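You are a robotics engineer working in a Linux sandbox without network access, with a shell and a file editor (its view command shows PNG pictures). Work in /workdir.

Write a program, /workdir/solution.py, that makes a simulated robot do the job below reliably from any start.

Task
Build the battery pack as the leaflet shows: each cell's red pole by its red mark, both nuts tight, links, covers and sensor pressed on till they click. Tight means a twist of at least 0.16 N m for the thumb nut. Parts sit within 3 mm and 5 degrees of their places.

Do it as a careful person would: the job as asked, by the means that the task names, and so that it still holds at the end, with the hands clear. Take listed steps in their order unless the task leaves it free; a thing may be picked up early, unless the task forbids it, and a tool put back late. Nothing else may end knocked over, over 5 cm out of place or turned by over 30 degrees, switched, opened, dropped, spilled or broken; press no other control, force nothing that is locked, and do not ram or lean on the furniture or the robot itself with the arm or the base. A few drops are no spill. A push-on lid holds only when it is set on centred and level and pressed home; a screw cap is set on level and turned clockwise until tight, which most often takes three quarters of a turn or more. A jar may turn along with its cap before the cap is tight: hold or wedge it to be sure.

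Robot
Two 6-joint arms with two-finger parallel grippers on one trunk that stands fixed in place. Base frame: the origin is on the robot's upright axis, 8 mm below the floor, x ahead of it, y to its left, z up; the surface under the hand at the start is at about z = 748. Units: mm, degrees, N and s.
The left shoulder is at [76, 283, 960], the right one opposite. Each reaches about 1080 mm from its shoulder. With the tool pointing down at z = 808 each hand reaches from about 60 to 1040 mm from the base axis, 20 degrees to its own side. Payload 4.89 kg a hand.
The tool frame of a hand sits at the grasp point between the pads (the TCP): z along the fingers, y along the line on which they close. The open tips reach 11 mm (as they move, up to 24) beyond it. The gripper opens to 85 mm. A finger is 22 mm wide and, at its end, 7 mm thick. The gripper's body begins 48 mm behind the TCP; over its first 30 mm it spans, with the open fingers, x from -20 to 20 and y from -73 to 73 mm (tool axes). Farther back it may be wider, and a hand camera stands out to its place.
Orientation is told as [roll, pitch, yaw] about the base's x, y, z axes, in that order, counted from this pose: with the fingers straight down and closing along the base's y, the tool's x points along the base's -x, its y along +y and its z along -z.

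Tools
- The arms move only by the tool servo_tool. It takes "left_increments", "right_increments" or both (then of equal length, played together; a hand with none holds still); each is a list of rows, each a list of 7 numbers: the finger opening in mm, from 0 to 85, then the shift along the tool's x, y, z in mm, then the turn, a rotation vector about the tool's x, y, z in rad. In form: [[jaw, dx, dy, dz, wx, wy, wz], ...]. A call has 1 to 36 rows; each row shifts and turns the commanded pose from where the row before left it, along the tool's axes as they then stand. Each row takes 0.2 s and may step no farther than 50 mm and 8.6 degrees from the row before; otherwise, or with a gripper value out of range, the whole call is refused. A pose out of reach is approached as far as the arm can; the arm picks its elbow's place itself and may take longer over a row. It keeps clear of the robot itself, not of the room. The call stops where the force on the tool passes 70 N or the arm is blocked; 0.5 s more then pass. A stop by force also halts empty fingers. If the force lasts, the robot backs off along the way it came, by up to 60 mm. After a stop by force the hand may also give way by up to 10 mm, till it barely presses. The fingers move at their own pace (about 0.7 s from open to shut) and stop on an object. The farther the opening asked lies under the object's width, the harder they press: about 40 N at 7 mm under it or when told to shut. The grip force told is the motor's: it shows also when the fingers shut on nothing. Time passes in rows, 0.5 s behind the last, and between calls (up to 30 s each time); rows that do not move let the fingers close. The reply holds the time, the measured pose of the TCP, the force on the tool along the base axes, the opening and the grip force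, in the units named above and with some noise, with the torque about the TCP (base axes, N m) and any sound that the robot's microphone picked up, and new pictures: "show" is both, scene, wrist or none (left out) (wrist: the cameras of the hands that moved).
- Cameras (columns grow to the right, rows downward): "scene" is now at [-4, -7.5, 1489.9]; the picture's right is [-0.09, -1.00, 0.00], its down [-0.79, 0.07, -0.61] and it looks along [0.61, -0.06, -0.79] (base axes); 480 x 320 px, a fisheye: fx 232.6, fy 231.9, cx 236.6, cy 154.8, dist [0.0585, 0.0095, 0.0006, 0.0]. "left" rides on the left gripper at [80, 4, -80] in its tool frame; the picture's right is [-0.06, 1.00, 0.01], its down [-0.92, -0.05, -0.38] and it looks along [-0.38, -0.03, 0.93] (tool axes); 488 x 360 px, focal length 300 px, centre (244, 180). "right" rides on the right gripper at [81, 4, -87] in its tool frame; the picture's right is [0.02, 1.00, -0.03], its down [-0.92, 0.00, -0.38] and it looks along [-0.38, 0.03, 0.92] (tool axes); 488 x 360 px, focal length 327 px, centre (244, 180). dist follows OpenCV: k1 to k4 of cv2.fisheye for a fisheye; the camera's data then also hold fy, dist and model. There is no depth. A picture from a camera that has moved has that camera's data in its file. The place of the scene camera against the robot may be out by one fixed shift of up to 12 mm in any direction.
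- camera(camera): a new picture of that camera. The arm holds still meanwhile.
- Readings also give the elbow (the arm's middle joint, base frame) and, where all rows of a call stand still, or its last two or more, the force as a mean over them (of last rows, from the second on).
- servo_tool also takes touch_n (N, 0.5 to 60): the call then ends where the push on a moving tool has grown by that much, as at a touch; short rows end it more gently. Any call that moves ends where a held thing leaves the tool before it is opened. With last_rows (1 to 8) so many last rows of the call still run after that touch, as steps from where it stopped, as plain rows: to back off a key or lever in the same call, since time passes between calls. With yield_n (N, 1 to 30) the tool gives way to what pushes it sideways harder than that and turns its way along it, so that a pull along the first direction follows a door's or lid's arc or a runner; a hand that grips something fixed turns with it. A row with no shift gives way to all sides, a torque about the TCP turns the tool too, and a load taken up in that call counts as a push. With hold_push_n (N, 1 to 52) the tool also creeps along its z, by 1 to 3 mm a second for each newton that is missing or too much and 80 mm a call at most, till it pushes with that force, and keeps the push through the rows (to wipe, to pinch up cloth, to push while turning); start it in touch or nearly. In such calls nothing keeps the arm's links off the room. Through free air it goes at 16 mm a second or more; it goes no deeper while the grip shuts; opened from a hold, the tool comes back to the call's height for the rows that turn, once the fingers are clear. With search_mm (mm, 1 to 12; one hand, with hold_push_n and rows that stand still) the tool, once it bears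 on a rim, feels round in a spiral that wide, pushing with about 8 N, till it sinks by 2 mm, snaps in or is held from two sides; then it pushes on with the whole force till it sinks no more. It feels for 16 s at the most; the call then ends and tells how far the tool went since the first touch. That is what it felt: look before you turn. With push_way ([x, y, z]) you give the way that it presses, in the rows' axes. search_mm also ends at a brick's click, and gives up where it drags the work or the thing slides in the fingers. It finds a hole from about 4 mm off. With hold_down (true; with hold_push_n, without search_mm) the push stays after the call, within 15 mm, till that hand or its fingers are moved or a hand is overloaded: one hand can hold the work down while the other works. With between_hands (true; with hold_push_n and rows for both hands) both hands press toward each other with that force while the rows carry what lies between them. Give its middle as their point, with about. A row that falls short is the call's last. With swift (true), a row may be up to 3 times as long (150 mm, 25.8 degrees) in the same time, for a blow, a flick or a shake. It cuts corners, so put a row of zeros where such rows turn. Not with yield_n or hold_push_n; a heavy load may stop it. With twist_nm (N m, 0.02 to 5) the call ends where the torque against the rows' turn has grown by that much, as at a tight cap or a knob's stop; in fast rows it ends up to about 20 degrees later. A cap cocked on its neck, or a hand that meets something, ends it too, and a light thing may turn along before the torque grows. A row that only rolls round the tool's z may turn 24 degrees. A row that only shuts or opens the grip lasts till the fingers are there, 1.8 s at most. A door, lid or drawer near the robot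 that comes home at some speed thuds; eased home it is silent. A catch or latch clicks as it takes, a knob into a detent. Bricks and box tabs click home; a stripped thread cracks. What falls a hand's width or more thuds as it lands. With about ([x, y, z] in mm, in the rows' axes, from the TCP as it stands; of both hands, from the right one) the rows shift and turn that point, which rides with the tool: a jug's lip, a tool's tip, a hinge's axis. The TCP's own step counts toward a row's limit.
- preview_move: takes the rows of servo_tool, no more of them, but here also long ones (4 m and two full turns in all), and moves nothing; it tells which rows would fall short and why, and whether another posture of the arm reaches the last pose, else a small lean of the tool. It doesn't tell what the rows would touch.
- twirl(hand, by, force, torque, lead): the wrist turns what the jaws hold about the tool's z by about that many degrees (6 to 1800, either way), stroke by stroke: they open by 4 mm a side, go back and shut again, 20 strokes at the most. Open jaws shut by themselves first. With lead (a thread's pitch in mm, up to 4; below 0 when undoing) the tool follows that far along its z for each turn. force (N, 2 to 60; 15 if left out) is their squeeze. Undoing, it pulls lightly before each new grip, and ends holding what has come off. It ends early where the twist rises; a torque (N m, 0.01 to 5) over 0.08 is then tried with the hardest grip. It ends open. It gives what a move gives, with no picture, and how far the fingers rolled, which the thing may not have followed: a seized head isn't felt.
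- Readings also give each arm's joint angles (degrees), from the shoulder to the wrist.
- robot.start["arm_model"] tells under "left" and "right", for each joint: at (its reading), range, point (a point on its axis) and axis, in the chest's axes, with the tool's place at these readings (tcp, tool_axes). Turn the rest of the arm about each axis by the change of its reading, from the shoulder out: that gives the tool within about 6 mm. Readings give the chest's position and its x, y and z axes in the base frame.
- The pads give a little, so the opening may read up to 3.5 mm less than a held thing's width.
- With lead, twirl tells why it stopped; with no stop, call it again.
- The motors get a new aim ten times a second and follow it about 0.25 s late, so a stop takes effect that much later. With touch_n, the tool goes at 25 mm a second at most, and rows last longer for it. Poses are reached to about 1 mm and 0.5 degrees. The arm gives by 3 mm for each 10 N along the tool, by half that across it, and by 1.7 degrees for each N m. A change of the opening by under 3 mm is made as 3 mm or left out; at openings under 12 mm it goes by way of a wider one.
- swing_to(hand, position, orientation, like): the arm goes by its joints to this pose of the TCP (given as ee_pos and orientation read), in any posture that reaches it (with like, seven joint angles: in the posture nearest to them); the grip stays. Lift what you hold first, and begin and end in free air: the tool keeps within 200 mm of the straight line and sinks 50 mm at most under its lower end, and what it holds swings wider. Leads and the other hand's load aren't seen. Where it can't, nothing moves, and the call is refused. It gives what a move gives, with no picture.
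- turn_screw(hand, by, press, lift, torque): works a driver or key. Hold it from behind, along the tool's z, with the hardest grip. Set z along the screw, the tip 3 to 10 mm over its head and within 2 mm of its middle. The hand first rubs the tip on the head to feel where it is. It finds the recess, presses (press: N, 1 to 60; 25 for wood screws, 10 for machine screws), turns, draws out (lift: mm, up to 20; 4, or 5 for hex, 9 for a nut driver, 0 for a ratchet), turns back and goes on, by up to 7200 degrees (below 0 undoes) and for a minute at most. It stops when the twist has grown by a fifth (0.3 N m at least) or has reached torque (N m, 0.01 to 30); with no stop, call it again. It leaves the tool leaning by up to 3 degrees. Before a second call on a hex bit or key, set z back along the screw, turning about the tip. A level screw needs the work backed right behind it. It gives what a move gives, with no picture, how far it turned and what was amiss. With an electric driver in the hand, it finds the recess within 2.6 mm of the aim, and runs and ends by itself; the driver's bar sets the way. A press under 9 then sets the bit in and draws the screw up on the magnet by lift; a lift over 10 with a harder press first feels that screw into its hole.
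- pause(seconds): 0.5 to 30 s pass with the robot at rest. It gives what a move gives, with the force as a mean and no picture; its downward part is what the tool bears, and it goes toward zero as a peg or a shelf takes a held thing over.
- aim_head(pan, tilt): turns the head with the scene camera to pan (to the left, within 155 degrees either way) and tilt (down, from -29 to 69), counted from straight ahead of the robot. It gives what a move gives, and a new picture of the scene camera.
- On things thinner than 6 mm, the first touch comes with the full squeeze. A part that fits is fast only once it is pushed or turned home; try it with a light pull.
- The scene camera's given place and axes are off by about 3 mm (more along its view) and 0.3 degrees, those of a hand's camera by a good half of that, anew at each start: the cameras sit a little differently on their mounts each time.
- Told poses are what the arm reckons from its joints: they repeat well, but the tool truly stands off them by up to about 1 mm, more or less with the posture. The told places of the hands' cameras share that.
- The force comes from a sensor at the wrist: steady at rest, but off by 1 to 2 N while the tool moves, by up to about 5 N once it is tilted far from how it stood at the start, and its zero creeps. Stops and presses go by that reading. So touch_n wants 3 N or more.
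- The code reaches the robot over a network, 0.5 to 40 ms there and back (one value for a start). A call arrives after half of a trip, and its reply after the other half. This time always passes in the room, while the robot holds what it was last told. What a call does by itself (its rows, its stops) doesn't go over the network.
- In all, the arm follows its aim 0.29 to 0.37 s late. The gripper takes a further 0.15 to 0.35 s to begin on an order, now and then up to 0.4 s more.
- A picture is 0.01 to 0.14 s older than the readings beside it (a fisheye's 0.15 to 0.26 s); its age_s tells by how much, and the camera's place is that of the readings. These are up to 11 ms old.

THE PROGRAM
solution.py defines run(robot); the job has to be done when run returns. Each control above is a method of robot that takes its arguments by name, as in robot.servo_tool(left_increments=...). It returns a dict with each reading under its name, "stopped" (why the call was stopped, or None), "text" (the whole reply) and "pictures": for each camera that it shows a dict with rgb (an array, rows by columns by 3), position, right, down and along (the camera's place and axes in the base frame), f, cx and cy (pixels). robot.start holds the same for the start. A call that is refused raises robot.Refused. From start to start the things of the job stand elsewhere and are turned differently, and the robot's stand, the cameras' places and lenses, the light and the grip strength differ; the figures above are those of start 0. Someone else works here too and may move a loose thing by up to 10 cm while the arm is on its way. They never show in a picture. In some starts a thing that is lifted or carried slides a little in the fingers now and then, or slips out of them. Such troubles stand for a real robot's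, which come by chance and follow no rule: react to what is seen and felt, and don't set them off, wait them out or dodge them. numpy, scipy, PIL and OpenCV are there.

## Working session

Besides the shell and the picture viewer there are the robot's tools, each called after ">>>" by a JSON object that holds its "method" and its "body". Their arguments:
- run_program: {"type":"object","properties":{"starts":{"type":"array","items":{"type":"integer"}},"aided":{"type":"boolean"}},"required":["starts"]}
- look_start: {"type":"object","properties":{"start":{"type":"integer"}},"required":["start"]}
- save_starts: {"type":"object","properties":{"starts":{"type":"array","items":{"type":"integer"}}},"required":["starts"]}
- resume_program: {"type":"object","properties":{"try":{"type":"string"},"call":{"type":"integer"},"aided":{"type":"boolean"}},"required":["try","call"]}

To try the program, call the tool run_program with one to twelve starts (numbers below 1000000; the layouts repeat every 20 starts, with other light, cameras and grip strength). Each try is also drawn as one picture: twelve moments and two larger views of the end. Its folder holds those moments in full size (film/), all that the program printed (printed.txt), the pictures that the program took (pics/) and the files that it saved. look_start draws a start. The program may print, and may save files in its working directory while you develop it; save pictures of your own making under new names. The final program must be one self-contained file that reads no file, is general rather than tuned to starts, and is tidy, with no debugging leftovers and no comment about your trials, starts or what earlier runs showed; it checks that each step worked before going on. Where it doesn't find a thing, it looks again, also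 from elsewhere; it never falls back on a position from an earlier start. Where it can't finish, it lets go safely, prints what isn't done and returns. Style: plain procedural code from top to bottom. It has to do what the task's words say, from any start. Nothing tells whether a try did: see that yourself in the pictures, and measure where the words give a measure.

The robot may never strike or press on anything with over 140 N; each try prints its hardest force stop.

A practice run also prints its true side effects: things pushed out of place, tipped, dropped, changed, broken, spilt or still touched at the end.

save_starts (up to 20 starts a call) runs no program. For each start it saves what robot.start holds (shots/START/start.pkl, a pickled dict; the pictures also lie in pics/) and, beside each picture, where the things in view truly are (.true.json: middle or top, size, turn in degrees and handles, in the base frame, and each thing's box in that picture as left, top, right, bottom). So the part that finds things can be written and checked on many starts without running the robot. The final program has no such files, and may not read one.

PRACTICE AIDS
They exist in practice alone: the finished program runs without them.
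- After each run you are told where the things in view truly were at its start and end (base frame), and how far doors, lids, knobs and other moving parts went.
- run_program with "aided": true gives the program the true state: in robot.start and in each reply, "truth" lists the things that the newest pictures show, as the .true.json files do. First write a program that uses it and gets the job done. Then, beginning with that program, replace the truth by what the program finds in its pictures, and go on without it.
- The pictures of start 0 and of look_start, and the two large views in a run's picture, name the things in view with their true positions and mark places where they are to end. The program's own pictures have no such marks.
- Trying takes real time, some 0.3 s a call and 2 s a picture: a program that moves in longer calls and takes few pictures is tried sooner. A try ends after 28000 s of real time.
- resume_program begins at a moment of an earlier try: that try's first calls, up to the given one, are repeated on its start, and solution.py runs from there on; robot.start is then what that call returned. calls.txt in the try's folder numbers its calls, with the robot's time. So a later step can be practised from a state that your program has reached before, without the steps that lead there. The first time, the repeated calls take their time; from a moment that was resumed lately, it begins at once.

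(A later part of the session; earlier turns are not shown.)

```bash
cd /workdir && cat src/40_fit.py src/50_find.py; cat harness.py exp5.py build.py lg.sh
```

```text
# ---------------------------------------------------------------- measuring parts in pictures

BLUR_DOUBT = 0.3


def placed(poses, points):
    """Points of a part for each of its poses."""
    return (points * STATE["scale"]) @ poses[:, :3, :3].transpose(0, 2, 1) + poses[:, None, :3, 3]


def silhouette_match(kind, poses, views):
    """How well the part's colour fills its silhouette at each of these poses, and ends with it."""
    shape, found, seen = SHAPES[kind], 0.0, 0.0
    for view in views:
        pixels = project(view, placed(poses, shape["solid"]))
        rim = np.take_along_axis(pixels, np.argmax(pixels @ circle(0, 0, 0, 1, 14)[:, :2].T, 1)[..., None], 1)
        rim, middle = (rim + np.roll(rim, 1, 1)) / 2, pixels.mean(1, keepdims=True)
        rings = np.concatenate([middle + size * (rim - middle) for size in (0.7, 0.9, 1.12, 1.3)], 1)
        shown = sample(open_sight(view), rings)
        found, seen = found + shown * sample(colour_map(view, shape["colour"]), rings), seen + shown
    inner, outer = (found.reshape(len(poses), 2, -1).sum(2) / np.maximum(seen.reshape(len(poses), 2, -1).sum(2), 14)).T
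    return inner - outer


def likeness(kind, poses, views):
    """How well the colours in the views agree with a part at each of these poses."""
    total = silhouette_match(kind, poses, views) if SHAPES[kind].get("silhouette") else np.zeros(len(poses))
    for points, facing, colour, weight in SHAPES[kind]["spots"]:
        world = placed(poses, points)
        found, seen = 0.0, 0.0
        for view in views:
            pixels = project(view, world)
            shown = sample(open_sight(view), pixels)
            if facing is not None:
                toward = unit(camera_pose(view)[:3, 3] - world[:, 0])
                shown = shown * ramp(np.sum(toward * (poses[:, :3, :3] @ facing), 1), 0.15, 0.1)[:, None]
            found = found + shown * sample(colour_map(view, colour), pixels)
            seen = seen + shown
        total += weight * np.mean(found / np.maximum(seen, max(1, len(views) / 4)), 1)
    return total


def best_pose(kind, poses, views, play_room, rounds=7):
    """Improves the likeliest of the poses by trying ever smaller shifts and turns about the part's middle."""
    dice = np.random.default_rng(0)
    scores = likeness(kind, poses, views)
    for size in np.geomspace(1, 0.12, rounds):
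        keep = np.argsort(-scores)[:max(4, int(16 * size))]
        tried = np.repeat(poses[keep], 240 // len(keep), 0)
        change = dice.normal(size=(len(tried), 6)) * play_room * size
        middle = tried[:, :3, :3] @ middle_of(kind) + tried[:, :3, 3]
        tried[:, :3, :3] = Rotation.from_rotvec(change[:, 3:], degrees=True).as_matrix() @ tried[:, :3, :3]
        tried[:, :3, 3] = middle + change[:, :3] - tried[:, :3, :3] @ middle_of(kind)
        poses, scores = np.concatenate([poses[keep], tried]), np.r_[scores[keep], likeness(kind, tried, views)]
    return poses[np.argmax(scores)], float(scores.max())


def colour_share(colour, views, grid):
    """For each point of a level grid, the share of the views that show this colour there, and their number."""
    found, seen = 0.0, 0.0
    for view in views:
        image, shown = from_above(view, colour_map(view, colour), grid)
        found, seen = found + image * shown, seen + shown
    return found / np.maximum(seen, 2), seen


def colour_peaks(colour, views, grids, blur, least, count):
    """The places on a stack of level grids where most views show this colour."""
    width = blur / (grids[0][1, 0, 0] - grids[0][0, 0, 0])
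    shares = [colour_share(colour, views, grid)[0] for grid in grids]
    share = np.array([cv2.GaussianBlur(layer, (0, 0), width) - cv2.GaussianBlur(layer, (0, 0), 3 * width) for layer in shares])
    peaks = (share == ndimage.maximum_filter(share, int(3 * width) + 2)) & (share > least)
    return np.array(grids)[peaks][np.argsort(-share[peaks])][:count]


def behind(eye, points, pose, blocks):
    """Which points are hidden from the eye by one of the blocks."""
    eye, points = apply(inverse(pose), eye), apply(inverse(pose), points)
    rays = unit(eye - points) + 1e-9
    hidden = np.zeros(len(points), bool)
    for low, high in blocks:
        first, second = (low - points) / rays, (high - points) / rays
        hidden |= np.maximum(first, second).min(1) > np.maximum(np.minimum(first, second).max(1), 2.5)
    return hidden


def outline_points(kind, pose, view, others):
    """Points along the edges of a part that the view should show, with their outward ways and colours."""
    shape, scale = SHAPES[kind], STATE["scale"]
    loops = [(polygon * scale, colour, True) for polygon, colour in shape["marks"]]
    if shape["solid"] is not None:
        pixels = project(view, apply(pose, shape["solid"] * scale)).astype(np.float32)
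        rim = cv2.convexHull(pixels, clockwise=True, returnPoints=False)[:, 0]
        loops.append((shape["solid"][rim] * scale, shape["colour"], False))
    rows = [np.zeros((0, 9))]
    for loop, colour, printed in loops:
        pixels = project(view, apply(pose, loop))
        if cv2.contourArea(pixels.astype(np.float32), True) > -8:
            continue
        for start, end, step in zip(loop, np.roll(loop, -1, 0), np.roll(pixels, -1, 0) - pixels):
            count = int(np.clip(1.15 * np.linalg.norm(step) ** 0.5, 1, 16))
            shares = (np.arange(count)[:, None] + 1) / (count + 1)
            rows.append(np.c_[start + shares * (end - start),
                              np.tile([*unit([-step[1], step[0]]), *CHANNELS[colour], printed], (count, 1))])
    rows = np.vstack(rows)
    eye, world = camera_pose(view)[:3, 3], apply(pose, rows[:, :3])
    half, tip = view["opening"] / 2, tip_reach(view["opening"])
    fingers = np.array([((-13, half - 0.5, -60), (13, half + 16, tip + 2)), ((-13, -half - 16, -60), (13, 0.5 - half, tip + 2))])
    hidden = behind(eye, world, view["tool"], fingers)
    hidden |= behind(eye, world, pose, np.array(shape["blocks"]) * scale) & (rows[:, 8] > 0)
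    for other in others:
        hidden |= behind(eye, world, other["pose"], np.array(SHAPES[other["kind"]]["blocks"]) * scale + [[-1], [1]])
    return rows[~hidden, :3], rows[~hidden, 3:5], rows[~hidden, 5:8]


def nearest_edges(view, pixels, outward, channels, reach):
    """Searches across each expected edge for the real one; gives its place and whether there is one."""
    steps = np.arange(-reach - 1.5, reach + 1.6, 0.5)
    across = pixels[:, None] + steps[None, :, None] * outward[:, None]
    along = (outward[:, ::-1] * (1, -1))[:, None]
    profile = sum(sample(balanced(view), across + offset * along) for offset in (-1, 0, 1)) / 3
    slope = -2 * ndimage.gaussian_filter1d(profile, 1.4, axis=1, order=1, mode="nearest")
    strength = np.where(channels.any(1)[:, None], np.sum(slope * channels[:, None], 2), np.linalg.norm(slope, axis=2))
    before, middle, after = strength[:, :-2], strength[:, 1:-1], strength[:, 2:]
    peaks = middle * (middle >= before) * (middle > after)
    best = np.arange(len(pixels)), np.argmax(peaks * np.exp(-0.5 * (steps[1:-1] / reach) ** 2), 1)
    curve = np.minimum(before[best] - 2 * middle[best] + after[best], -1e-6)
    offset = steps[1:-1][best[1]] + 0.25 * (before[best] - after[best]) / curve
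    return pixels + offset[:, None] * outward, peaks[best] > 0.02


def fit_edges(kind, pose, views, doubt, others=(), axes=None, reaches=(7, 4, 2.5), scale_doubt=0.0, mount_doubt=0.0):
    """Moves a part's outline onto the edges in the views.

    doubt tells how far the pose may be out along and about the axes (by default the base's, at the part's middle).
    The parts' common scale and the seat of the camera on its hand can be found at the same time.
    Gives the pose and the share of the outline that lies on an edge.
    """
    axes = shift(*apply(pose, middle_of(kind))) if axes is None else axes
    side, scale = STATE[views[0]["hand"]], STATE["scale"]
    mount = side["mount_error"]
    doubts = np.r_[doubt, mount_doubt * np.array([1, 1, 1, 0.1, 0.1, 0.1]), scale_doubt, BLUR_DOUBT]
    free = np.flatnonzero(doubts)

    def take(change):
        side["mount_error"], STATE["scale"] = mount @ stepped(change[6:12]), scale + change[12]
        return axes @ stepped(change) @ inverse(axes) @ pose

    def misses(change, edges):
        moved = take(change)
        return np.concatenate([np.sum((project(view, apply(moved, points * STATE["scale"])) - found) * outward, 1)
                               for view, points, outward, found in edges] + [[]]) + change[13]

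    change = np.zeros(14)
    for reach in reaches:
        moved, edges, expected = take(change), [], 0
        for view in views:
            points, outward, channels = outline_points(kind, moved, view, others)
            pixels = project(view, apply(moved, points))
            inside = np.all((pixels > reach + 3) & (pixels < np.array(view["rgb"].shape[1::-1]) - reach - 4), 1)
            if inside.any():
                found, good = nearest_edges(view, pixels[inside], outward[inside], channels[inside], reach)
                edges.append((view, points[inside][good] / STATE["scale"], outward[inside][good], found[good]))
                expected += inside.sum()
        for _ in range(4):
            miss = misses(change, edges)
            slopes = np.array([misses(change + 0.01 * doubts * (np.arange(14) == index), edges) - miss for index in free]) * 100
            weighted = slopes / (1 + (miss / (0.25 * reach)) ** 2)
            step = np.linalg.solve(weighted @ slopes.T + np.eye(len(free)), weighted @ miss + change[free] / doubts[free])
            change[free] -= step * doubts[free]
    on_edge = np.sum(np.exp(-misses(change, edges) ** 2)) / max(expected, 12)
    return take(change), float(on_edge)


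# ---------------------------------------------------------------- finding the parts

WORK_AREA = (250, -850), (1200, 850)
KIT = {"cell": 4, "barrier": 3, "frame": 1, "link": 3, "nut": 2, "holder": 1, "sensor": 1,
       "red cover": 1, "black cover": 1}


def on_table(kind, turn):
    """The pose of a part that rests on the table, turned this way."""
    return shift(z=STATE["table"] - apply(turn, corners_of(kind))[:, 2].min()) @ turn


def turned_copies(poses, key, point, step):
    """The poses turned about the upright in steps, with a point of the part over a point of the table."""
    turned = [spin(z=yaw) @ pose for pose in poses for yaw in range(0, 360, step)]
    return np.array([shift(*(point - apply(pose, key))[:2]) @ pose for pose in turned])


def find_case(views):
    """Finds the case, and by it the height of the table and the size of the parts."""
    grid = level_grid(*WORK_AREA, 5, STATE["table"] + 30)
    found = []
    for point in colour_peaks("grey", views, [grid], 25, 0.15, 8):
        poses = turned_copies([shift(z=STATE["table"])], np.zeros(3), point, 10)
        poses = np.concatenate([poses @ shift(x=offset) for offset in range(-70, 71, 10)])
        found.append(best_pose("case", poses, views, (9, 9, 10, 0, 0, 5), 10))
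    if not found:
        return None, 0.0
    pose = max(found, key=lambda item: item[1])[0]
    both = np.array([pose @ shift(x=bays * PITCH) @ spin(z=yaw) for bays in (-2, 0, 2) for yaw in (0, 180)])
    pose = both[np.argmax(likeness("case", both, views))]
    pose, on_edge = fit_edges("case", pose, views, (5, 5, 8, 0, 0, 3), reaches=(4, 3, 2), scale_doubt=0.03)
    return pose, on_edge


def candidates(kind, views, low, high, fallen):
    """Everything unknown in this stretch of the table that looks like such a part, the likeliest first.

    A fallen part is also looked for on its other sides, leaning, and on top of other things.
    """
    model = "racked barrier" if kind == "barrier" and not fallen else kind
    shape, size = SHAPES[model], np.median(np.ptp(corners_of(kind), axis=0))
    poses = [on_table(kind, rest) for rest in shape["rests"]]
    colour, key, blur = shape["colour"], middle_of(kind), min(size / 3, 12)
    if "key" in shape and (kind == "frame" or not fallen):
        colour, key, blur = shape["key"]
        key, poses = np.multiply(key, STATE["scale"]), poses if fallen else poses[:1]
    level = np.mean([apply(pose, key)[2] for pose in poses[:3]])
    grids = [level_grid(low, high, 2, level + height) for height in (range(0, 100, 12) if fallen else shape.get("feet", [0]))]
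    searches = [(poses, (5, 5, 1 + 4 * fallen, 0, 0, 10), 8, 0)]
    if fallen or kind == "frame":
        leaning = [raised(poses[0], 10) @ spin(x=lean) for lean in (-20, 0, 20) if kind == "frame"]
        searches.append((poses + leaning, (7, 7, 7, 8, 8, 8), 14, 0.06))
    found = []
    for point in colour_peaks(colour, views, grids, blur, 0.04, 16 if model == kind else 40):
        for starts, play_room, rounds, oddness in searches:
            tried = raised(turned_copies(starts, key, point, 6 if kind == "frame" else 10), point[2] - level)
            if likeness(model, tried, views).max() > 0.25:
                pose, score = best_pose(model, tried, views, play_room, rounds)
                found.append({"kind": kind, "pose": pose, "score": score - oddness, "sure": kind in LAID_IN and not fallen})
    distinct = []
    for part in sorted(found, key=lambda part: -part["score"]):
        if not mere_print(part, STATE["parts"]) and not in_mid_air(part, STATE["parts"]) and all(
                np.linalg.norm(centre_of(part) - centre_of(other)) > 0.55 * size for other in distinct):
            distinct.append(part)
    return distinct


def mere_print(part, others):
    """Whether what looks like a part lies within one of the others or in a tall thing."""
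    kind, middle = part["kind"], centre_of(part)
    for other in others:
        least = 8 if other["kind"] == "frame" and not other.get("fitted") else 0.5 if kind == "barrier" != other["kind"] else 3.5
        if distance_to_blocks(other, middle) < least:
            return True
    in_case = kind not in LAID_IN and distance_to(STATE["case"], middle + 12 * UP) < 3
    return in_case or STATE["tall"].query_ball_point(middle, 30, return_length=True) > 8


def in_mid_air(part, others):
    """Whether nothing is there that could bear the part."""
    balls = part_balls(part["kind"])
    points = apply(part["pose"], balls[:, :3])
    gaps = [points[:, 2].min() - STATE["table"] - 20] + [distance_to_blocks(other, points).min() for other in others]
    return min(gaps) - balls[0, 3] > 8 or points[:, 2].min() - balls[0, 3] < STATE["table"] - 8


def new_parts(kind, views, low, high, fallen=False):
    """The best candidates, ranked by colours and edges together."""
    found = candidates(kind, views, low, high, fallen)[:KIT[kind] + 3]
    for part in found:
        lean = 3 if kind == "frame" or fallen else 0
        part["pose"], on_edge = fit_edges(kind, part["pose"], views, (2, 2, 2, lean, lean, 5), STATE["parts"], reaches=(3, 2))
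        part["score"] += on_edge
    return sorted(found, key=lambda part: -part["score"])


def turned_over(kind, pose):
    """The poses in which a part fills about the same space another way round."""
    turns = [spin(x=90)] if kind == "barrier" else [spin(x=180), spin(y=180), spin(z=180)][:3 if kind in LAID_IN else 1]
    return [pose @ shift(*middle_of(kind)) @ turn @ shift(*-middle_of(kind)) for turn in turns]


def weighed(kind, pose, views, others, lean, reaches):
    """A pose fitted to the edges, with the share of the outline on them and a score for how likely it is."""
    pose, on_edge = fit_edges(kind, pose, views, (3, 3, 3, lean, lean, 20), others, reaches=reaches)
    part = {"kind": kind, "pose": pose}
    odd = 0.12 * (resting_frame(part)[0][2, 2] < 0.995) + (mere_print(part, others) or in_mid_air(part, others))
    upright = 0.1 * pose[2, 2] - 0.05 * pose[2, 2] ** 2
    return on_edge + likeness(kind, pose[None], views)[0] + upright - odd, on_edge, pose


def how_it_lies(kind, middle, views, others):
    """Tries a part on each of its sides and each way round near a place, level at first and then leaning.

    Gives the best pose, the share of its outline that lies on edges, and its lead over the best other way up.
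    """
    found, slack = [], 8 if kind in LAID_IN else 4
    places = middle + 3.5 * slack * lattice(range(-2, 3), range(-2, 3), 0)
    places = [place for place in places if all(distance_to_blocks(other, place) > 6 for other in others if other["kind"] == kind)]
    for lean in (0, 15):
        for rest in SHAPES[kind]["rests"]:
            poses = np.concatenate([turned_copies([on_table(kind, rest)], middle_of(kind), place, 15) for place in [middle, *places]])
            poses = np.concatenate([poses, raised(poses, max(0, middle[2] - apply(poses[0], middle_of(kind))[2]))])
            pose = best_pose(kind, poses, views, (slack, slack, slack if lean else 1, lean, lean, 10), 14 if lean else 7)[0]
            axes = moved_to(resting_frame({"kind": kind, "pose": pose})[0], apply(pose, middle_of(kind)))
            for yaw in range(0, 180, 90 if kind not in ROUND else 180 if abs(rest[2, 2]) > 0.5 else 45):
                turned = axes @ spin(z=yaw) @ inverse(axes) @ pose
                if kind in ROUND or np.ptp(likeness(kind, np.array([pose, turned]), views)) < 0.2:
                    found.append(weighed(kind, turned, views, others, lean, (6 + slack / 2, 5, 3, 2)))
        for _, _, pose in sorted(found, key=lambda item: -item[0])[:3]:
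            found += [weighed(kind, other, views, others, lean, (4, 2)) for other in turned_over(kind, pose)]
        score, on_edge, pose = max(found, key=lambda item: item[0])
        if on_edge > 0.7:
            break
    agreements = np.array([item[2][:3, 2] @ pose[:3, 2] for item in found])
    rivals = (np.abs(agreements) if kind == "barrier" else agreements) < 0.7
    return pose, on_edge * (score > on_edge), score - np.max([item[0] for item in found], where=rivals, initial=0)


def where_expected(part, views):
    """Fits a part near its known pose, a small correction being likelier than a large one."""
    kind, axes = part["kind"], moved_to(resting_frame(part)[0], centre_of(part))
    sway = (3, 3) if axes[2, 2] < 0.99 or kind == "frame" and not part.get("fitted") else (0, 3 * (kind == "barrier"))
    starts = [(0, (3, 2)), (0, (9, 5, 3, 2))] + [(aside, (4, 3, 2)) for aside in (-6, -3, 3, 6) if kind == "barrier"]
    fits = [fit_edges(kind, part["pose"] @ shift(x=aside), views, (2, 2, 2, *sway, 3), all_but(part), axes, reaches=reaches)
            for aside, reaches in starts]
    return max(fits, key=lambda fit: fit[1] + 0.02 * (fit is fits[0]))


def all_but(*parts):
    return [known for known in STATE["parts"] if not any(known is part for part in parts)]



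# ================= development harness =================
import pickle,zlib,base64,sys,traceback
np.set_printoptions(precision=2,suppress=True,linewidth=200)
LOG=open('log.txt','w');CALLS=[0];LIMIT=[1000];FITS=[];VIEWS={};TRUTH=[]
def log(*a): print(f'[{CALLS[0]}]',*a,file=LOG,flush=True)
def bare(v): return {k:v[k] for k in('hand','told','f','centre','tool','opening','n')}
class Spy:
    def __init__(s,r): s.r=r;s.start=r.start;s.Refused=r.Refused
    def __getattr__(s,name):
        def call(**k):
            assert CALLS[0]<LIMIT[0],'call limit';r=getattr(s.r,name)(**k);CALLS[0]+=1
            who='>'.join(f.name for f in traceback.extract_stack()[-5:-1] if f.name not in('play','run','stay','go','wrapped'))
            h=k.get('hand') or [h for h in HANDS if h+'_increments' in k][0]
            extra=[l for l in r['text'].split('\n') if l.strip() and not l.startswith(('left_','right_','chest','head pan','time_s','truth','left joints','right joints','stopped in','stops so far','hardest press'))]
            log(who,h[0],len(k.get(h+'_increments',[])),{a:b for a,b in k.items() if 'incre' not in a and a!='hand'} or '',f"t={r.get('time_s')}",r.get(h+'_ee_pos'),'F',r.get(h+'_ft_force'),'T',r.get(h+'_wrist_torque'),'w',r.get(h+'_grip_width'),r.get(h+'_grip_force'),'STOP:'+str(r['stopped'])[:90] if r.get('stopped') else '',' / '.join(extra)[:400])
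            if r.get('truth'):TRUTH.append((CALLS[0],[{a:t[a] for a in('name','centre','yaw','tilt','foot_top_z') if a in t} for t in r['truth']]))
            return r
        return call
_make_view=make_view
def make_view(hand,p):
    v=_make_view(hand,p);v['n']=CALLS[0];VIEWS[(CALLS[0],hand)]=dict(bare(v),png=cv2.imencode('.png',v['rgb'])[1]);return v
_fit_edges=fit_edges
def fit_edges(kind,pose,views,doubt,others=(),axes=None,**k):
    p,q=_fit_edges(kind,pose,views,doubt,others,axes,**k);who=sys._getframe(1).f_code.co_name
    if who not in('new_parts','how_it_lies','measure_hold','<genexpr>','weighed','<listcomp>','where_expected'):
        A=shift(*apply(pose,middle_of(kind))) if axes is None else axes;d=inverse(A)@p@inverse(pose)@A
        log('  fit',who,kind,'on_edge %.2f'%q,'moved',d[:3,3],turn_of(d),'at',p[:3,3],'yaw %.1f tilt %.1f'%(heading(p[:,0]),angle_between(p[:3,2],UP)))
        FITS.append(dict(n=CALLS[0],who=who,kind=kind,before=pose,pose=p,q=q,views=[(v['n'],v['hand']) for v in views],others=[{'kind':o['kind'],'pose':o['pose']} for o in others]))
    return p,q
_mh=measure_hold
def measure_hold(hand,*a):
    S=STATE[hand];b=S['pose']@S['hold'];r=_mh(hand,*a);p=S['pose']@S['hold'];A=S['pose']@shift(z=15);k=S['load']['kind'];q=_fit_edges(k,p,[S['view']],[.01]*6,reaches=(2,))[1]
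    log('  fit hold',k,'on_edge %.2f'%q,'moved',change_of(inverse(A)@p@inverse(b)@A),'at',p[:3,3])
    FITS.append(dict(n=CALLS[0],who='hold',kind=k,before=b,pose=p,q=q,views=[(S['view']['n'],hand)],others=[]));return r
_how=how_it_lies
def how_it_lies(kind,middle,views,others):
    p,q,l=_how(kind,middle,views,others);log('  lies',kind,'on_edge %.2f lead %.2f'%(q,l),'at',p[:3,3],'z axis',p[:3,2])
    FITS.append(dict(n=CALLS[0],who='lies',kind=kind,before=shift(*middle),pose=p,q=q,views=[(v['n'],v['hand']) for v in views],others=[{'kind':o['kind'],'pose':o['pose']} for o in others]));return p,q,l
_where=where_expected
def where_expected(part,views):
    p,q=_where(part,views);log('  where',part['kind'],'on_edge %.2f'%q,'moved',(p-part['pose'])[:3,3],'at',p[:3,3],'yaw %.1f tilt %.1f'%(heading(p[:,0]),angle_between(p[:3,2],UP)))
    FITS.append(dict(n=CALLS[0],who='where',kind=part['kind'],before=part['pose'],pose=p,q=q,views=[(v['n'],v['hand']) for v in views],others=[{'kind':o['kind'],'pose':o['pose']} for o in all_but(part)]));return p,q
_new=new_parts
def new_parts(kind,views,low,high,fallen=False):
    r=_new(kind,views,low,high,fallen);log('  new',kind,*[f"{np.round(centre_of(p)).astype(int)}{p['score']:.2f}" for p in r[:5]]);return r
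_plan=make_plan
def make_plan(part,base,seat):
    p=_plan(part,base,seat);log('  plan',part['kind'],p.get('hand'),'lean %.0f'%angle_between(p.get('pose',DOWNWARD)[:3,2],-UP),'fuss %.0f'%p.get('fuss',0),'cost %.0f'%p['cost'],p.get('base',{}).get('kind','table'),p.get('goal',np.eye(4))[:3,3]);return p
def packed():
    S={k:v for k,v in STATE.items() if k!='robot'}
    for h in HANDS:S[h]={k:v for k,v in S[h].items() if k!='view'}
    for k in('tall','low'):S[k]=np.round(S[k].data*2).astype(np.int16)
    return zlib.compress(pickle.dumps(S))
def snapshot(tag=''):
    open(f'state{CALLS[0]}.bin','wb').write(packed());log('=== snapshot',tag)
def restore(robot,blob,n):
    S=pickle.loads(zlib.decompress(base64.b64decode(blob)));STATE.update({'clicked':False},**S,robot=robot) if 'clicked' not in S else STATE.update(S,robot=robot);CALLS[0]=n
    for k in('tall','low'):STATE[k]=cKDTree(S[k]/2)
    note(robot.start)
def finish():
    pickle.dump((VIEWS,FITS,TRUTH,packed()),open('data.pkl','wb'))
_run=run;_advance=advance
def advance(step,base):
    snapshot(step['kind']);return _advance(step,base)
_print=print
def print(*a,**k):
    if 'file' not in k:log('PRINT',*a);a=(f'[{CALLS[0]}]',*[str(x)[:150] for x in a])
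    _print(*a,**k)
def run(robot):
    robot=Spy(robot)
    try:
        if RESUME:restore(robot,*RESUME);build();wind_up()
        else:_run(robot)
    except Trouble as e: print(e)
    finally: finish()
import sys,glob,base64
# build.py [exp.py [try call]]
s=''.join(open(f).read() for f in sorted(glob.glob('/workdir/src/*.py')))
if len(sys.argv)>1:
    r='None' if len(sys.argv)<4 else repr((base64.b64encode(open(f'/workdir/runs/{sys.argv[2]}/state{sys.argv[3]}.bin','rb').read()).decode(),int(sys.argv[3])))
    s+=open('/workdir/harness.py').read()+f'RESUME={r}\n'+open(sys.argv[1]).read()
else: s=s.rstrip()+'\n'
compile(s,'solution.py','exec');open('/workdir/solution.py','w').write(s)
#!/bin/bash
# lg.sh try from [to] : log lines of these calls, shortened
awk -v a=$2 -v b=${3:-99999} '{n=substr($1,2,length($1)-2)+0; if(n>=a&&n<=b)print}' /workdir/runs/$1/log.txt | sed -e "s/{'show': 'wrist'}/P/; s/, 'show': 'wrist'//; s/ t=[0-9.]*//; s/STOP:stopped in row \([0-9]*\) ([a-z]* hand): the force on the tool changed.*/TOUCH \1/; s/  */ /g; s/, /,/g" | cut -c1-${W:-230}
```

```bash
cd /workdir && ls runs | tail -14; ls runs/030_start13 | head -50; W=170 ./lg.sh 030_start13 270 340 | grep -v "look_from\|park" | head -120
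```

```text
027_start4
028_start19
029_start10
029_start11
029_start2
029_start6
029_start7
029_start9
030_start12
030_start13
030_start15
030_start2
030_start8
030_start9
calls.txt
data.pkl
film
film.png
log.txt
pics
printed.txt
solution.py
state111.bin
state128.bin
state142.bin
state156.bin
state218.bin
state283.bin
state298.bin
state312.bin
state326.bin
state340.bin
state352.bin
state375.bin
state38.bin
state400.bin
state405.bin
state411.bin
state438.bin
state463.bin
state488.bin
state511.bin
state53.bin
state66.bin
state80.bin
state97.bin
[270] tighten>turn_tight>roll_to r 34 {'twist_nm': 0.28,'hold_push_n': 15} [683.4,-111.7,846.6] F [-5.0,-3.8,14.7] T [-0.04,0.01,0.04] w 23.6 73.8 
[271] tighten>turn_tight r 6 {'hold_push_n': 2} [683.4,-111.7,846.6] F [-2.0,-2.6,2.2] T [0.05,-0.1,0.01] w 23.6 73.2 
[272] tighten>set_jaws r 2 [683.4,-111.8,846.7] F [-1.0,0.1,-0.3] T [-0.01,-0.15,0.01] w 34.0 0.0 
[273] advance>tighten>roll_to r 9 [683.3,-111.1,845.4] F [-0.7,0.2,-0.5] T [-0.02,-0.11,0.03] w 34.0 0.0 
[274] advance>tighten r 3 [681.6,-110.8,847.6] F [-0.7,0.4,-0.8] T [-0.05,-0.1,0.01] w 34.0 0.1 
[275] tighten>set_jaws r 2 [681.6,-111.0,847.6] F [-1.0,-2.5,-0.8] T [-0.06,-0.07,0.02] w 22.0 27.5 
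[276] advance>tighten>roll_to r 36 {'twist_nm': 0.09,'hold_push_n': 4} [681.9,-111.0,847.2] F [-1.1,-1.4,0.6] T [0.25,-0.06,-0.07] w 22.0 27.4 STOP:stopped in row 29 (rig
[277] turn_tight>set_jaws r 2 [681.9,-111.0,847.2] F [-0.2,0.4,-0.8] T [-0.05,-0.04,0.02] w 30.4 0.1 
[278] turn_tight>set_jaws r 2 [682.0,-111.1,847.2] F [-1.3,1.7,-1.0] T [0.17,-0.14,0.08] w 22.0 73.4 
[279] tighten>turn_tight r 10 {'hold_push_n': 15} [682.1,-111.0,847.0] F [-4.1,0.5,13.7] T [0.01,-0.04,0.09] w 22.0 74.2 
[280] tighten>turn_tight>roll_to r 34 {'twist_nm': 0.35000000000000003,'hold_push_n': 15} [682.5,-110.9,846.5] F [0.6,0.9,-0.2] T [-0.6,-0.07,-0.05] w 22.0 73.4 STOP:stop
[281] tighten>turn_tight r 6 {'hold_push_n': 2} [682.7,-111.3,846.4] F [-1.7,-2.2,3.5] T [0.41,-0.01,-0.14] w 22.0 73.5 
[282] let_go>set_jaws r 2 [682.8,-111.3,845.4] F [-0.5,0.6,-0.2] T [-0.09,-0.08,0.03] w 32.0 0.1 
[283] advance>let_go r 7 P [682.4,-110.8,900.8] F [-0.5,0.2,-0.6] T [-0.03,-0.08,0.0] w 32.0 0.0 
[283] fit advance nut on_edge 0.89 moved [ 0.09 -0.51 0.54] [0. 0. 0.] at [ 682.15 -111.4 820.8 ] yaw -92.0 tilt 0.0
[283] === snapshot link
[285] lies link on_edge 0.94 lead 0.23 at [ 798.46 -222.95 741.62] z axis [-1. 0.07 0. ]
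[285] plan link right lean 39 fuss 0 cost 22 table [600. 168.22 734.86]
[286] carry>take>travel r 10 P [757.5,-220.4,781.7] F [-0.8,-0.1,-0.4] T [-0.01,-0.16,0.09] w 61.2 0.0 
[286] fit take link on_edge 0.85 moved [-0.32 -0.04 -0.05] [ 0. -0. 0.02] at [ 798.14 -222.99 741.58] yaw -93.8 tilt 90.0
[287] carry>take r 10 {'touch_n': 4} [774.3,-221.0,759.3] F [-0.9,0.0,-0.3] T [-0.03,-0.16,0.08] w 61.2 0.0 
[288] take>set_jaws r 2 [774.2,-220.8,759.5] F [-1.0,-0.4,0.2] T [0.02,-0.14,0.11] w 45.6 72.1 
[289] carry>lift r 8 {'touch_n': 5} [774.5,-221.6,789.1] F [-1.0,0.2,-0.5] T [-0.05,-0.18,0.04] w 45.6 71.8 
[290] carry>set_down>travel r 36 [693.2,-41.2,868.4] F [0.6,10.2,-2.5] T [0.33,-0.25,0.05] w 46.0 73.1 STOP:stopped in row 23 (right hand): the force on the tool passed i
[290] PRINT link: stopped in row 23 (right hand): the force on the tool passed its limit at 72 N (the readings are from after the stop); the commanded pose is now the mea
[291] build>free_hands r 4 [694.1,-42.6,869.2] F [1.3,10.8,-2.1] T [0.32,-0.21,0.02] w 46.0 73.1 
[292] free_hands>lift r 12 {'touch_n': 5} [694.2,-45.8,915.3] F [-1.1,-0.3,-0.5] T [0.0,-0.16,0.13] w 46.0 72.3 
[293] free_hands>set_down>travel r 29 P [774.5,-228.5,793.9] F [-1.0,-0.1,0.3] T [-0.01,-0.1,0.1] w 46.0 73.0 
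[294] free_hands>set_down>travel r 2 P [773.9,-222.0,790.1] F [-0.7,-0.3,-0.3] T [0.01,-0.14,0.1] w 46.0 72.9 
[294] fit hold link on_edge 0.68 moved [ 0.01 0.17 0.11 -0.01 -0.21 -0.01] at [ 797.99 -223.28 772.14]
[295] free_hands>set_down r 8 {'touch_n': 4} [774.7,-221.8,767.4] F [-0.8,-0.2,-0.6] T [-0.01,-0.15,0.1] w 46.0 72.6 
[296] free_hands>set_down r 14 {'touch_n': 3} [774.4,-221.7,760.0] F [-0.3,0.3,0.4] T [-0.04,-0.17,0.04] w 46.0 72.2 TOUCH 11
[297] let_go>set_jaws r 2 [774.3,-221.6,760.0] F [-0.4,0.2,-0.4] T [-0.06,-0.1,0.06] w 53.6 0.0 
[298] free_hands>let_go r 7 P [740.1,-219.2,802.8] F [-1.1,0.1,-0.8] T [-0.03,-0.21,0.05] w 53.6 0.0 
[298] === snapshot link
[300] where link on_edge 0.90 moved [ 0.15 0.47 -0.56] at [ 798.62 -222.76 741.48] yaw -92.8 tilt 90.2
[300] plan link right lean 39 fuss 0 cost 22 table [600. 168.22 734.86]
[301] carry>take>travel r 30 P [757.2,-221.0,781.7] F [-0.7,-0.1,-0.3] T [-0.01,-0.14,0.08] w 61.2 0.0 
[301] fit take link on_edge 0.87 moved [-0.16 0.03 -0.01] [ 0. -0. -0.] at [ 798.46 -222.73 741.47] yaw -92.8 tilt 90.2
[302] carry>take r 10 {'touch_n': 4} [775.3,-221.9,758.9] F [-0.6,0.4,0.2] T [-0.08,-0.08,0.04] w 61.2 0.1 
[303] take>set_jaws r 2 [775.3,-221.9,759.1] F [-0.8,0.5,0.5] T [-0.08,-0.09,0.04] w 45.6 72.5 
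[304] carry>lift r 8 {'touch_n': 5} [775.3,-222.0,788.7] F [-1.2,-0.2,-1.3] T [-0.01,-0.27,0.08] w 45.6 72.6 
[305] carry>set_down>travel r 36 [681.8,-21.8,871.0] F [0.9,-5.4,-0.5] T [-0.24,-0.19,0.14] w 46.0 73.2 STOP:stopped in row 26 (right hand): the force on the tool passed 
[305] PRINT link: stopped in row 26 (right hand): the force on the tool passed its limit at 82 N (the readings are from after the stop); the commanded pose is now the mea
[306] build>free_hands r 4 [682.3,-22.9,872.0] F [2.0,-0.2,0.4] T [-0.03,-0.2,0.08] w 46.0 73.0 
[307] free_hands>lift r 12 {'touch_n': 5} [681.7,-23.6,916.8] F [-0.8,-0.1,-1.5] T [-0.07,-0.23,0.1] w 46.0 72.8 
[308] free_hands>set_down>travel r 32 P [775.7,-221.8,787.3] F [-0.3,-0.3,-0.5] T [0.01,-0.09,0.11] w 46.0 73.0 
[308] fit hold link on_edge 0.70 moved [ 0.51 0.14 0.66 0. -0.04 -0.02] at [ 798.85 -222.54 768.81]
[309] free_hands>set_down r 8 {'touch_n': 4} [774.9,-221.8,766.2] F [-1.0,-0.2,-0.3] T [-0.01,-0.15,0.09] w 46.0 73.3 
[310] free_hands>set_down r 15 {'touch_n': 3} [775.1,-221.7,760.4] F [-0.5,-0.3,0.9] T [0.02,-0.12,0.09] w 46.0 73.2 TOUCH 10
[311] let_go>set_jaws r 2 [775.1,-221.7,760.4] F [-0.9,-0.4,-0.1] T [0.01,-0.14,0.11] w 53.6 0.0 
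[312] free_hands>let_go r 7 P [740.1,-219.7,802.6] F [-0.7,0.4,-0.1] T [-0.07,-0.13,0.02] w 53.6 0.1 
[312] === snapshot link
[314] where link on_edge 0.95 moved [-0.66 0.55 -0.61] at [ 797.58 -222.04 741.3 ] yaw -91.8 tilt 90.1
[314] plan link right lean 39 fuss 0 cost 22 table [600. 168.22 734.86]
[315] carry>take>travel r 30 P [755.8,-220.8,781.1] F [-0.2,0.2,-0.8] T [-0.04,-0.12,0.06] w 61.2 0.1 
[315] fit take link on_edge 0.86 moved [ 0.23 -0.26 0.04] [ 0. -0. 0.02] at [ 797.81 -222.3 741.33] yaw -91.8 tilt 90.1
[316] carry>take r 10 {'touch_n': 4} [774.3,-221.7,758.9] F [-0.7,-0.1,-0.2] T [-0.02,-0.13,0.08] w 61.2 0.1 
[317] take>set_jaws r 2 [774.3,-221.7,759.0] F [-0.9,0.2,-0.3] T [-0.06,-0.19,0.06] w 45.6 71.5 
[318] carry>lift r 9 {'touch_n': 5} [774.1,-221.7,788.6] F [-1.0,0.4,-0.8] T [-0.07,-0.2,0.02] w 45.6 70.9 
[319] carry>set_down>travel r 36 [711.1,-83.9,860.9] F [1.1,1.1,-1.0] T [0.03,-0.26,0.1] w 45.6 71.3 STOP:stopped in row 20 (right hand): the force on the tool passed its
[319] PRINT link: stopped in row 20 (right hand): the force on the tool passed its limit at 74 N (the readings are from after the stop); the commanded pose is now the mea
[320] build>free_hands r 4 [711.6,-84.6,861.0] F [-0.5,4.8,0.4] T [0.07,-0.16,0.01] w 45.6 71.5 
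[321] free_hands>lift r 11 {'touch_n': 5} [712.2,-86.2,906.1] F [0.1,0.1,-1.4] T [-0.08,-0.14,0.04] w 45.6 70.9 
[322] free_hands>set_down>travel r 25 P [775.0,-224.9,790.3] F [-0.6,0.3,-0.1] T [-0.06,-0.09,0.05] w 45.6 71.6 
[322] fit hold link on_edge 0.66 moved [ 0.07 0.05 0.18 -0. -0.23 -0.01] at [ 798.62 -225.57 772.54]
[323] free_hands>set_down r 8 {'touch_n': 4} [774.5,-221.7,766.6] F [-0.6,-0.3,-0.4] T [0.0,-0.13,0.1] w 45.6 70.8 
[324] free_hands>set_down r 15 {'touch_n': 3} [774.6,-221.7,759.4] F [-0.9,0.0,0.7] T [-0.02,-0.13,0.07] w 45.6 71.4 TOUCH 12
[325] let_go>set_jaws r 2 [774.6,-221.7,759.4] F [-1.1,0.2,0.2] T [-0.05,-0.14,0.06] w 53.6 0.1 
[326] free_hands>let_go r 7 P [739.9,-220.6,801.7] F [-0.7,0.5,-0.7] T [-0.08,-0.18,0.02] w 53.6 0.1 
[326] === snapshot link
[328] where link on_edge 0.93 moved [-0.07 0.06 -0.08] at [ 798.14 -222.51 741.56] yaw -91.9 tilt 90.5
[328] plan link right lean 39 fuss 0 cost 22 table [600. 168.22 734.86]
[329] carry>take>travel r 30 P [756.3,-221.1,781.2] F [-1.0,0.1,-0.5] T [-0.04,-0.19,0.06] w 61.2 0.1 
[329] fit take link on_edge 0.88 moved [-0.29 0.15 -0.03] [-0. -0. -0.] at [ 797.86 -222.36 741.53] yaw -91.9 tilt 90.5
[330] carry>take r 10 {'touch_n': 4} [774.4,-221.5,759.3] F [-0.9,0.4,-0.3] T [-0.09,-0.17,0.03] w 61.2 0.2 
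[331] take>set_jaws r 2 [774.4,-221.5,759.5] F [-1.0,0.5,-0.2] T [-0.1,-0.16,0.02] w 45.6 71.7 
[332] carry>lift r 9 {'touch_n': 5} [774.5,-221.5,789.2] F [-0.6,0.1,-1.1] T [-0.05,-0.19,0.04] w 45.6 71.4 
[333] carry>set_down>travel r 36 [681.5,-22.1,870.8] F [0.9,-5.5,0.5] T [-0.2,-0.17,0.17] w 46.0 71.4 STOP:stopped in row 26 (right hand): the force on the tool passed it
[333] PRINT link: stopped in row 26 (right hand): the force on the tool passed its limit at 83 N (the readings are from after the stop); the commanded pose is now the mea
[334] build>free_hands r 4 [682.0,-23.5,872.1] F [1.5,0.2,0.3] T [-0.06,-0.25,0.07] w 46.0 71.7 
[335] free_hands>lift r 11 {'touch_n': 5} [681.3,-23.2,916.9] F [-0.8,0.0,-1.2] T [-0.08,-0.19,0.08] w 46.0 72.1 
[336] free_hands>set_down>travel r 32 P [774.8,-222.1,788.4] F [-0.4,-0.1,-0.5] T [-0.03,-0.1,0.09] w 46.0 72.3 
[336] fit hold link on_edge 0.70 moved [ 0.33 0.1 0.41 -0. -0.01 -0.02] at [ 798.31 -222.68 769.95]
[337] free_hands>set_down r 8 {'touch_n': 4} [773.9,-221.9,766.8] F [-0.5,0.0,-0.5] T [-0.04,-0.13,0.08] w 46.0 72.1 
[338] free_hands>set_down r 14 {'touch_n': 3} [774.2,-222.0,760.5] F [-0.7,0.0,0.7] T [-0.01,-0.12,0.09] w 46.0 72.3 TOUCH 9
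[339] let_go>set_jaws r 2 [774.2,-222.0,760.5] F [-0.8,-0.2,-0.1] T [-0.01,-0.13,0.1] w 53.6 0.1 
[340] free_hands>let_go r 7 P [739.6,-220.3,803.3] F [-0.8,0.0,-0.5] T [-0.04,-0.17,0.06] w 53.6 0.0 
[340] === snapshot link
```

View /workdir/runs/030_start13/film.png

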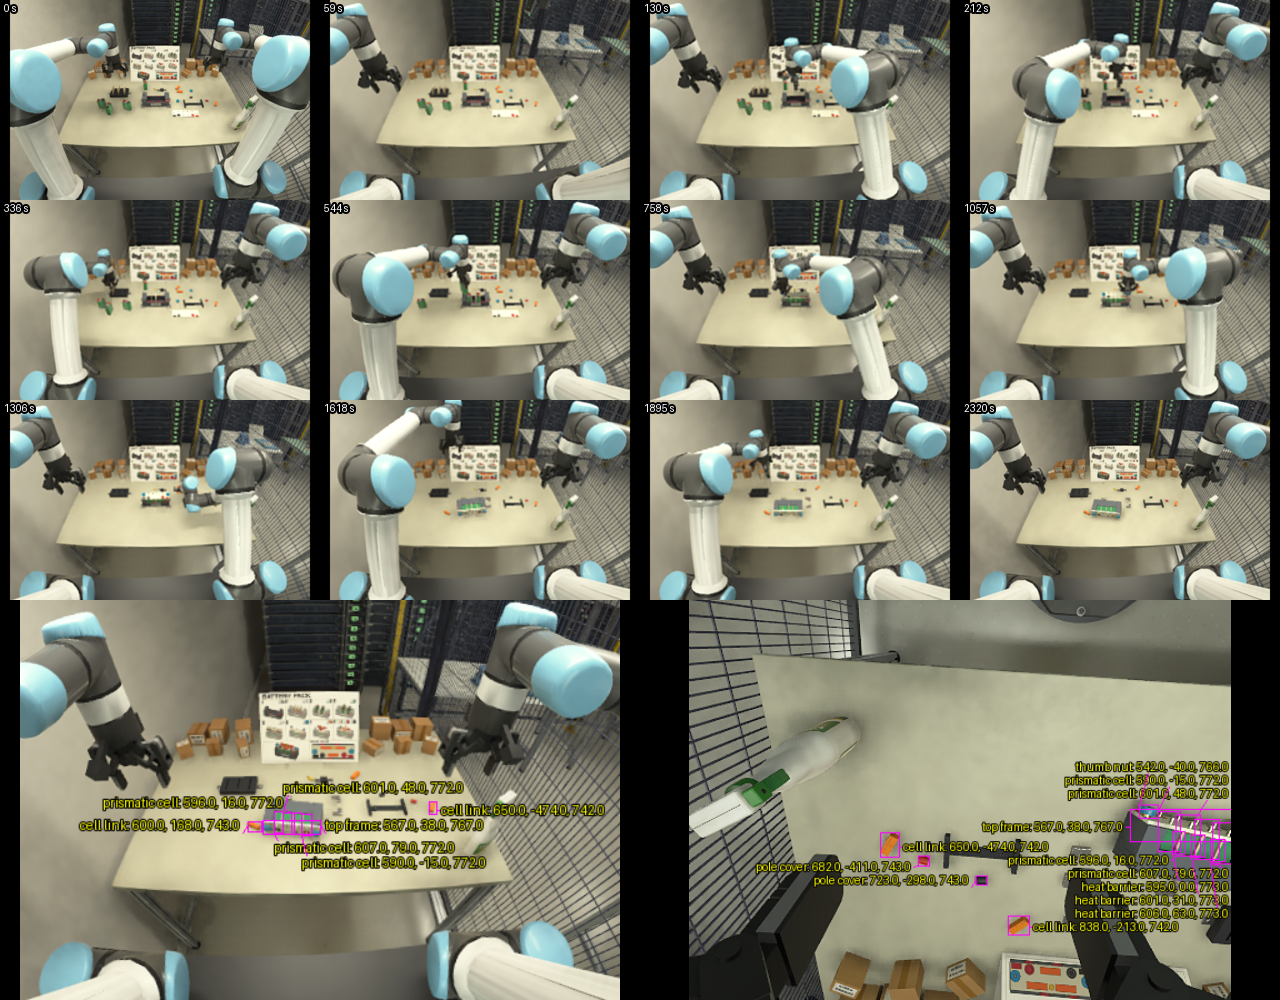

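```bash
cd /workdir && cat why.py mock.py tt.py; grep -n "^290\|^ *290" runs/030_start13/calls.txt | cut -c1-1500; W=420 ./lg.sh 030_start13 290 290; cat runs/030_start13/printed.txt | cut -c1-300 | head -20
```

```text
"why.py TRY CALL [kind] : what speaks against the grips on the loose parts of a kind in a snapshot"
from dev import *
import zlib
def loadsnap(r,n):
    S=pickle.loads(zlib.decompress(open(f'/workdir/runs/{r}/state{n}.bin','rb').read()));STATE.clear();STATE.update({'margin':12},**S) if 'margin' not in S else STATE.update(S)
    for k in('tall','low'):STATE[k]=cKDTree(S[k]/2)
def blame(hand,pose,opening,without):
    b=hand_balls(hand,opening);b=np.vstack([np.c_[apply(pose,b[:,:3]),b[:,3]],arm_balls(hand,pose)]);m=b[:,:3]
    ab=m[:,2]-STATE['table'];ab[:8]=4*ab[:8]-3
    D={'tall':STATE['tall'].query(m)[0]-12,'low':STATE['low'].query(m)[0],'table':ab,'side':STATE['side_room']-abs(m[:,1]-STATE['middle'])}
    for i,p in enumerate(all_but(*without)):D[p['kind']+str(i)]=distance_to_blocks(p,m)
    L=sorted(((round(float((d-b[:,3]).min()),1),k,int((d-b[:,3]).argmin())) for k,d in D.items()))[:2]
    return 'slack %.0f'%posture(hand,pose)['slack'],L
if __name__=='__main__':
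    loadsnap(sys.argv[1],sys.argv[2])
    kind=next(s for s in STATE['steps'] if not s['done'])['kind']
    for p in STATE['parts']:
        if p['kind']==kind and not p.get('fitted'):
            print(kind,centre_of(p),p['pose'][:3,2])
            for name,G in(('plain',plain_grips(p,(0,10,20,30),True)),('right',righting_grips(p)),('rough',rough_grips(p))):
                for g in rated(p,G)[:2]:print(name,g['hand'],'lean %.0f'%angle_between(g['pose'][:3,2],-UP),turn_of(g['askew']).round(),'w %.0f cost %.0f'%(g['width'],g['cost']),blame(g['hand'],g['pose'],g['opening'],[p]))
"mock.py TRY CALL : runs build() of the harness build on a kinematic stand-in (no physics, fits stubbed) from a snapshot"
import sys,glob,base64,os,numpy as np
os.chdir('/tmp');G={}
exec(compile(''.join(open(f).read() for f in sorted(glob.glob('/workdir/src/*.py'))),'/workdir/solution.py','exec'),G)
S=G['STATE']
G['fit_edges']=lambda kind,pose,*a,**k:(pose,.9)
G['how_it_lies']=lambda kind,middle,views,others:(min(S['parts'],key=lambda p:np.linalg.norm(G['centre_of'](p)-middle))['pose'],.9,1)
exec(open('/workdir/harness.py').read(),G)
class R:
    Refused=KeyError;w=0;tw=0
    def reply(s,show=False):
        r={'text':'','stopped':None,'pictures':{}}
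        for h in G['HANDS']:
            p=s.p[h];r.update({h+'_ee_pos':p[:3,3].round(1).tolist(),h+'_orientation':G['Rotation'].from_matrix((p@G['DOWNWARD'])[:3,:3]).as_euler('xyz',degrees=True),h+'_grip_width':s.j[h],h+'_wrist_torque':[0,0,0]})
            c=p@s.m[h]
            if show:r['pictures'][h]=dict(rgb=np.zeros((36,48,3),np.uint8),position=c[:3,3],right=c[:3,0],down=c[:3,1],along=c[:3,2],f=30,cx=24,cy=18)
        return r
    def servo_tool(s,show=None,**k):
        for h in G['HANDS']:
            for row in k.get(h+'_increments',[]):
                assert np.linalg.norm(row[1:4])<=50 and np.degrees(np.linalg.norm(row[4:]))<=(24 if not any(row[1:6]) else 8.6) and 0<=row[0]<=85,row
                s.p[h]=s.p[h]@G['shift'](*row[1:4])@G['spin'](*np.degrees(row[4:]));s.j[h]=max(row[0],s.w)
                assert G['posture'](h,s.p[h])['slack']>-8,G['posture'](h,s.p[h])
        r=s.reply(show)
        if k.get('touch_n',0)>20:r['heard']='snap'
        if 'twist_nm' in k:s.tw+=1;r['stopped']='torque' if s.tw%5 in(4,0) else None
        return r
import pickle,zlib
b=open(f'/workdir/runs/{sys.argv[1]}/state{sys.argv[2]}.bin','rb').read();Z=pickle.loads(zlib.decompress(b))
r=R();r.p={h:Z[h]['aim'] for h in G['HANDS']};r.j={h:85 for h in r.p};r.m={h:Z[h]['mount'] for h in r.p};r.start=r.reply(True)
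mp=G['make_plan']
def plan(*a):
    p=mp(*a);r.w=p.get('width',0);return p
G['make_plan']=plan
S['margin']=12;G['restore'](G['Spy'](r),base64.b64encode(b),0);G['build']();print('calls',G['CALLS']);os.system("grep ' plan' /tmp/log.txt | sed 's/.*plan //; s/ \\[.*//; s/lean //; s/cost //' | tr '\\n' ';'")
"tt.py try name [from to] : true track of things"
import pickle,sys
T=pickle.load(open(f'/workdir/runs/{sys.argv[1]}/data.pkl','rb'))[2];a,b=map(int,(sys.argv[3:5] or (0,9999)));seen=[]
for n,ts in T:
    for t in ts:
        k=[*t['centre'],t.get('yaw',0),t.get('tilt',0)]
        if sys.argv[2] in t['name'] and not any(max(abs(u-v) for u,v in zip(k,s))<.6 for s in seen):
            seen.append(k)
            if a<=n<=b:print(n,t['name'],k)
290:290 1132.2 s servo_tool
[290] carry>set_down>travel r 36 [693.2,-41.2,868.4] F [0.6,10.2,-2.5] T [0.33,-0.25,0.05] w 46.0 73.1 STOP:stopped in row 23 (right hand): the force on the tool passed its limit at 72 N (the readin 
[290] PRINT link: stopped in row 23 (right hand): the force on the tool passed its limit at 72 N (the readings are from after the stop); the commanded pose is now the measured one
[290] link: stopped in row 23 (right hand): the force on the tool passed its limit at 72 N (the readings are from after the stop); the commanded pose is now
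[305] link: stopped in row 26 (right hand): the force on the tool passed its limit at 82 N (the readings are from after the stop); the commanded pose is now
[319] link: stopped in row 20 (right hand): the force on the tool passed its limit at 74 N (the readings are from after the stop); the commanded pose is now
[333] link: stopped in row 26 (right hand): the force on the tool passed its limit at 83 N (the readings are from after the stop); the commanded pose is now
[375] link: the frame is not to be seen
[400] link: the frame is not to be seen
[405] link: the left hand did not get where it was sent
[411] link: the left hand did not get where it was sent
[438] link: the frame is not to be seen
[463] link: the frame is not to be seen
[488] link: the frame is not to be seen
[511] link: the frame is not to be seen
[535] link: the frame is not to be seen
[536] not done: link, link, link, sensor, red cover, black cover
```

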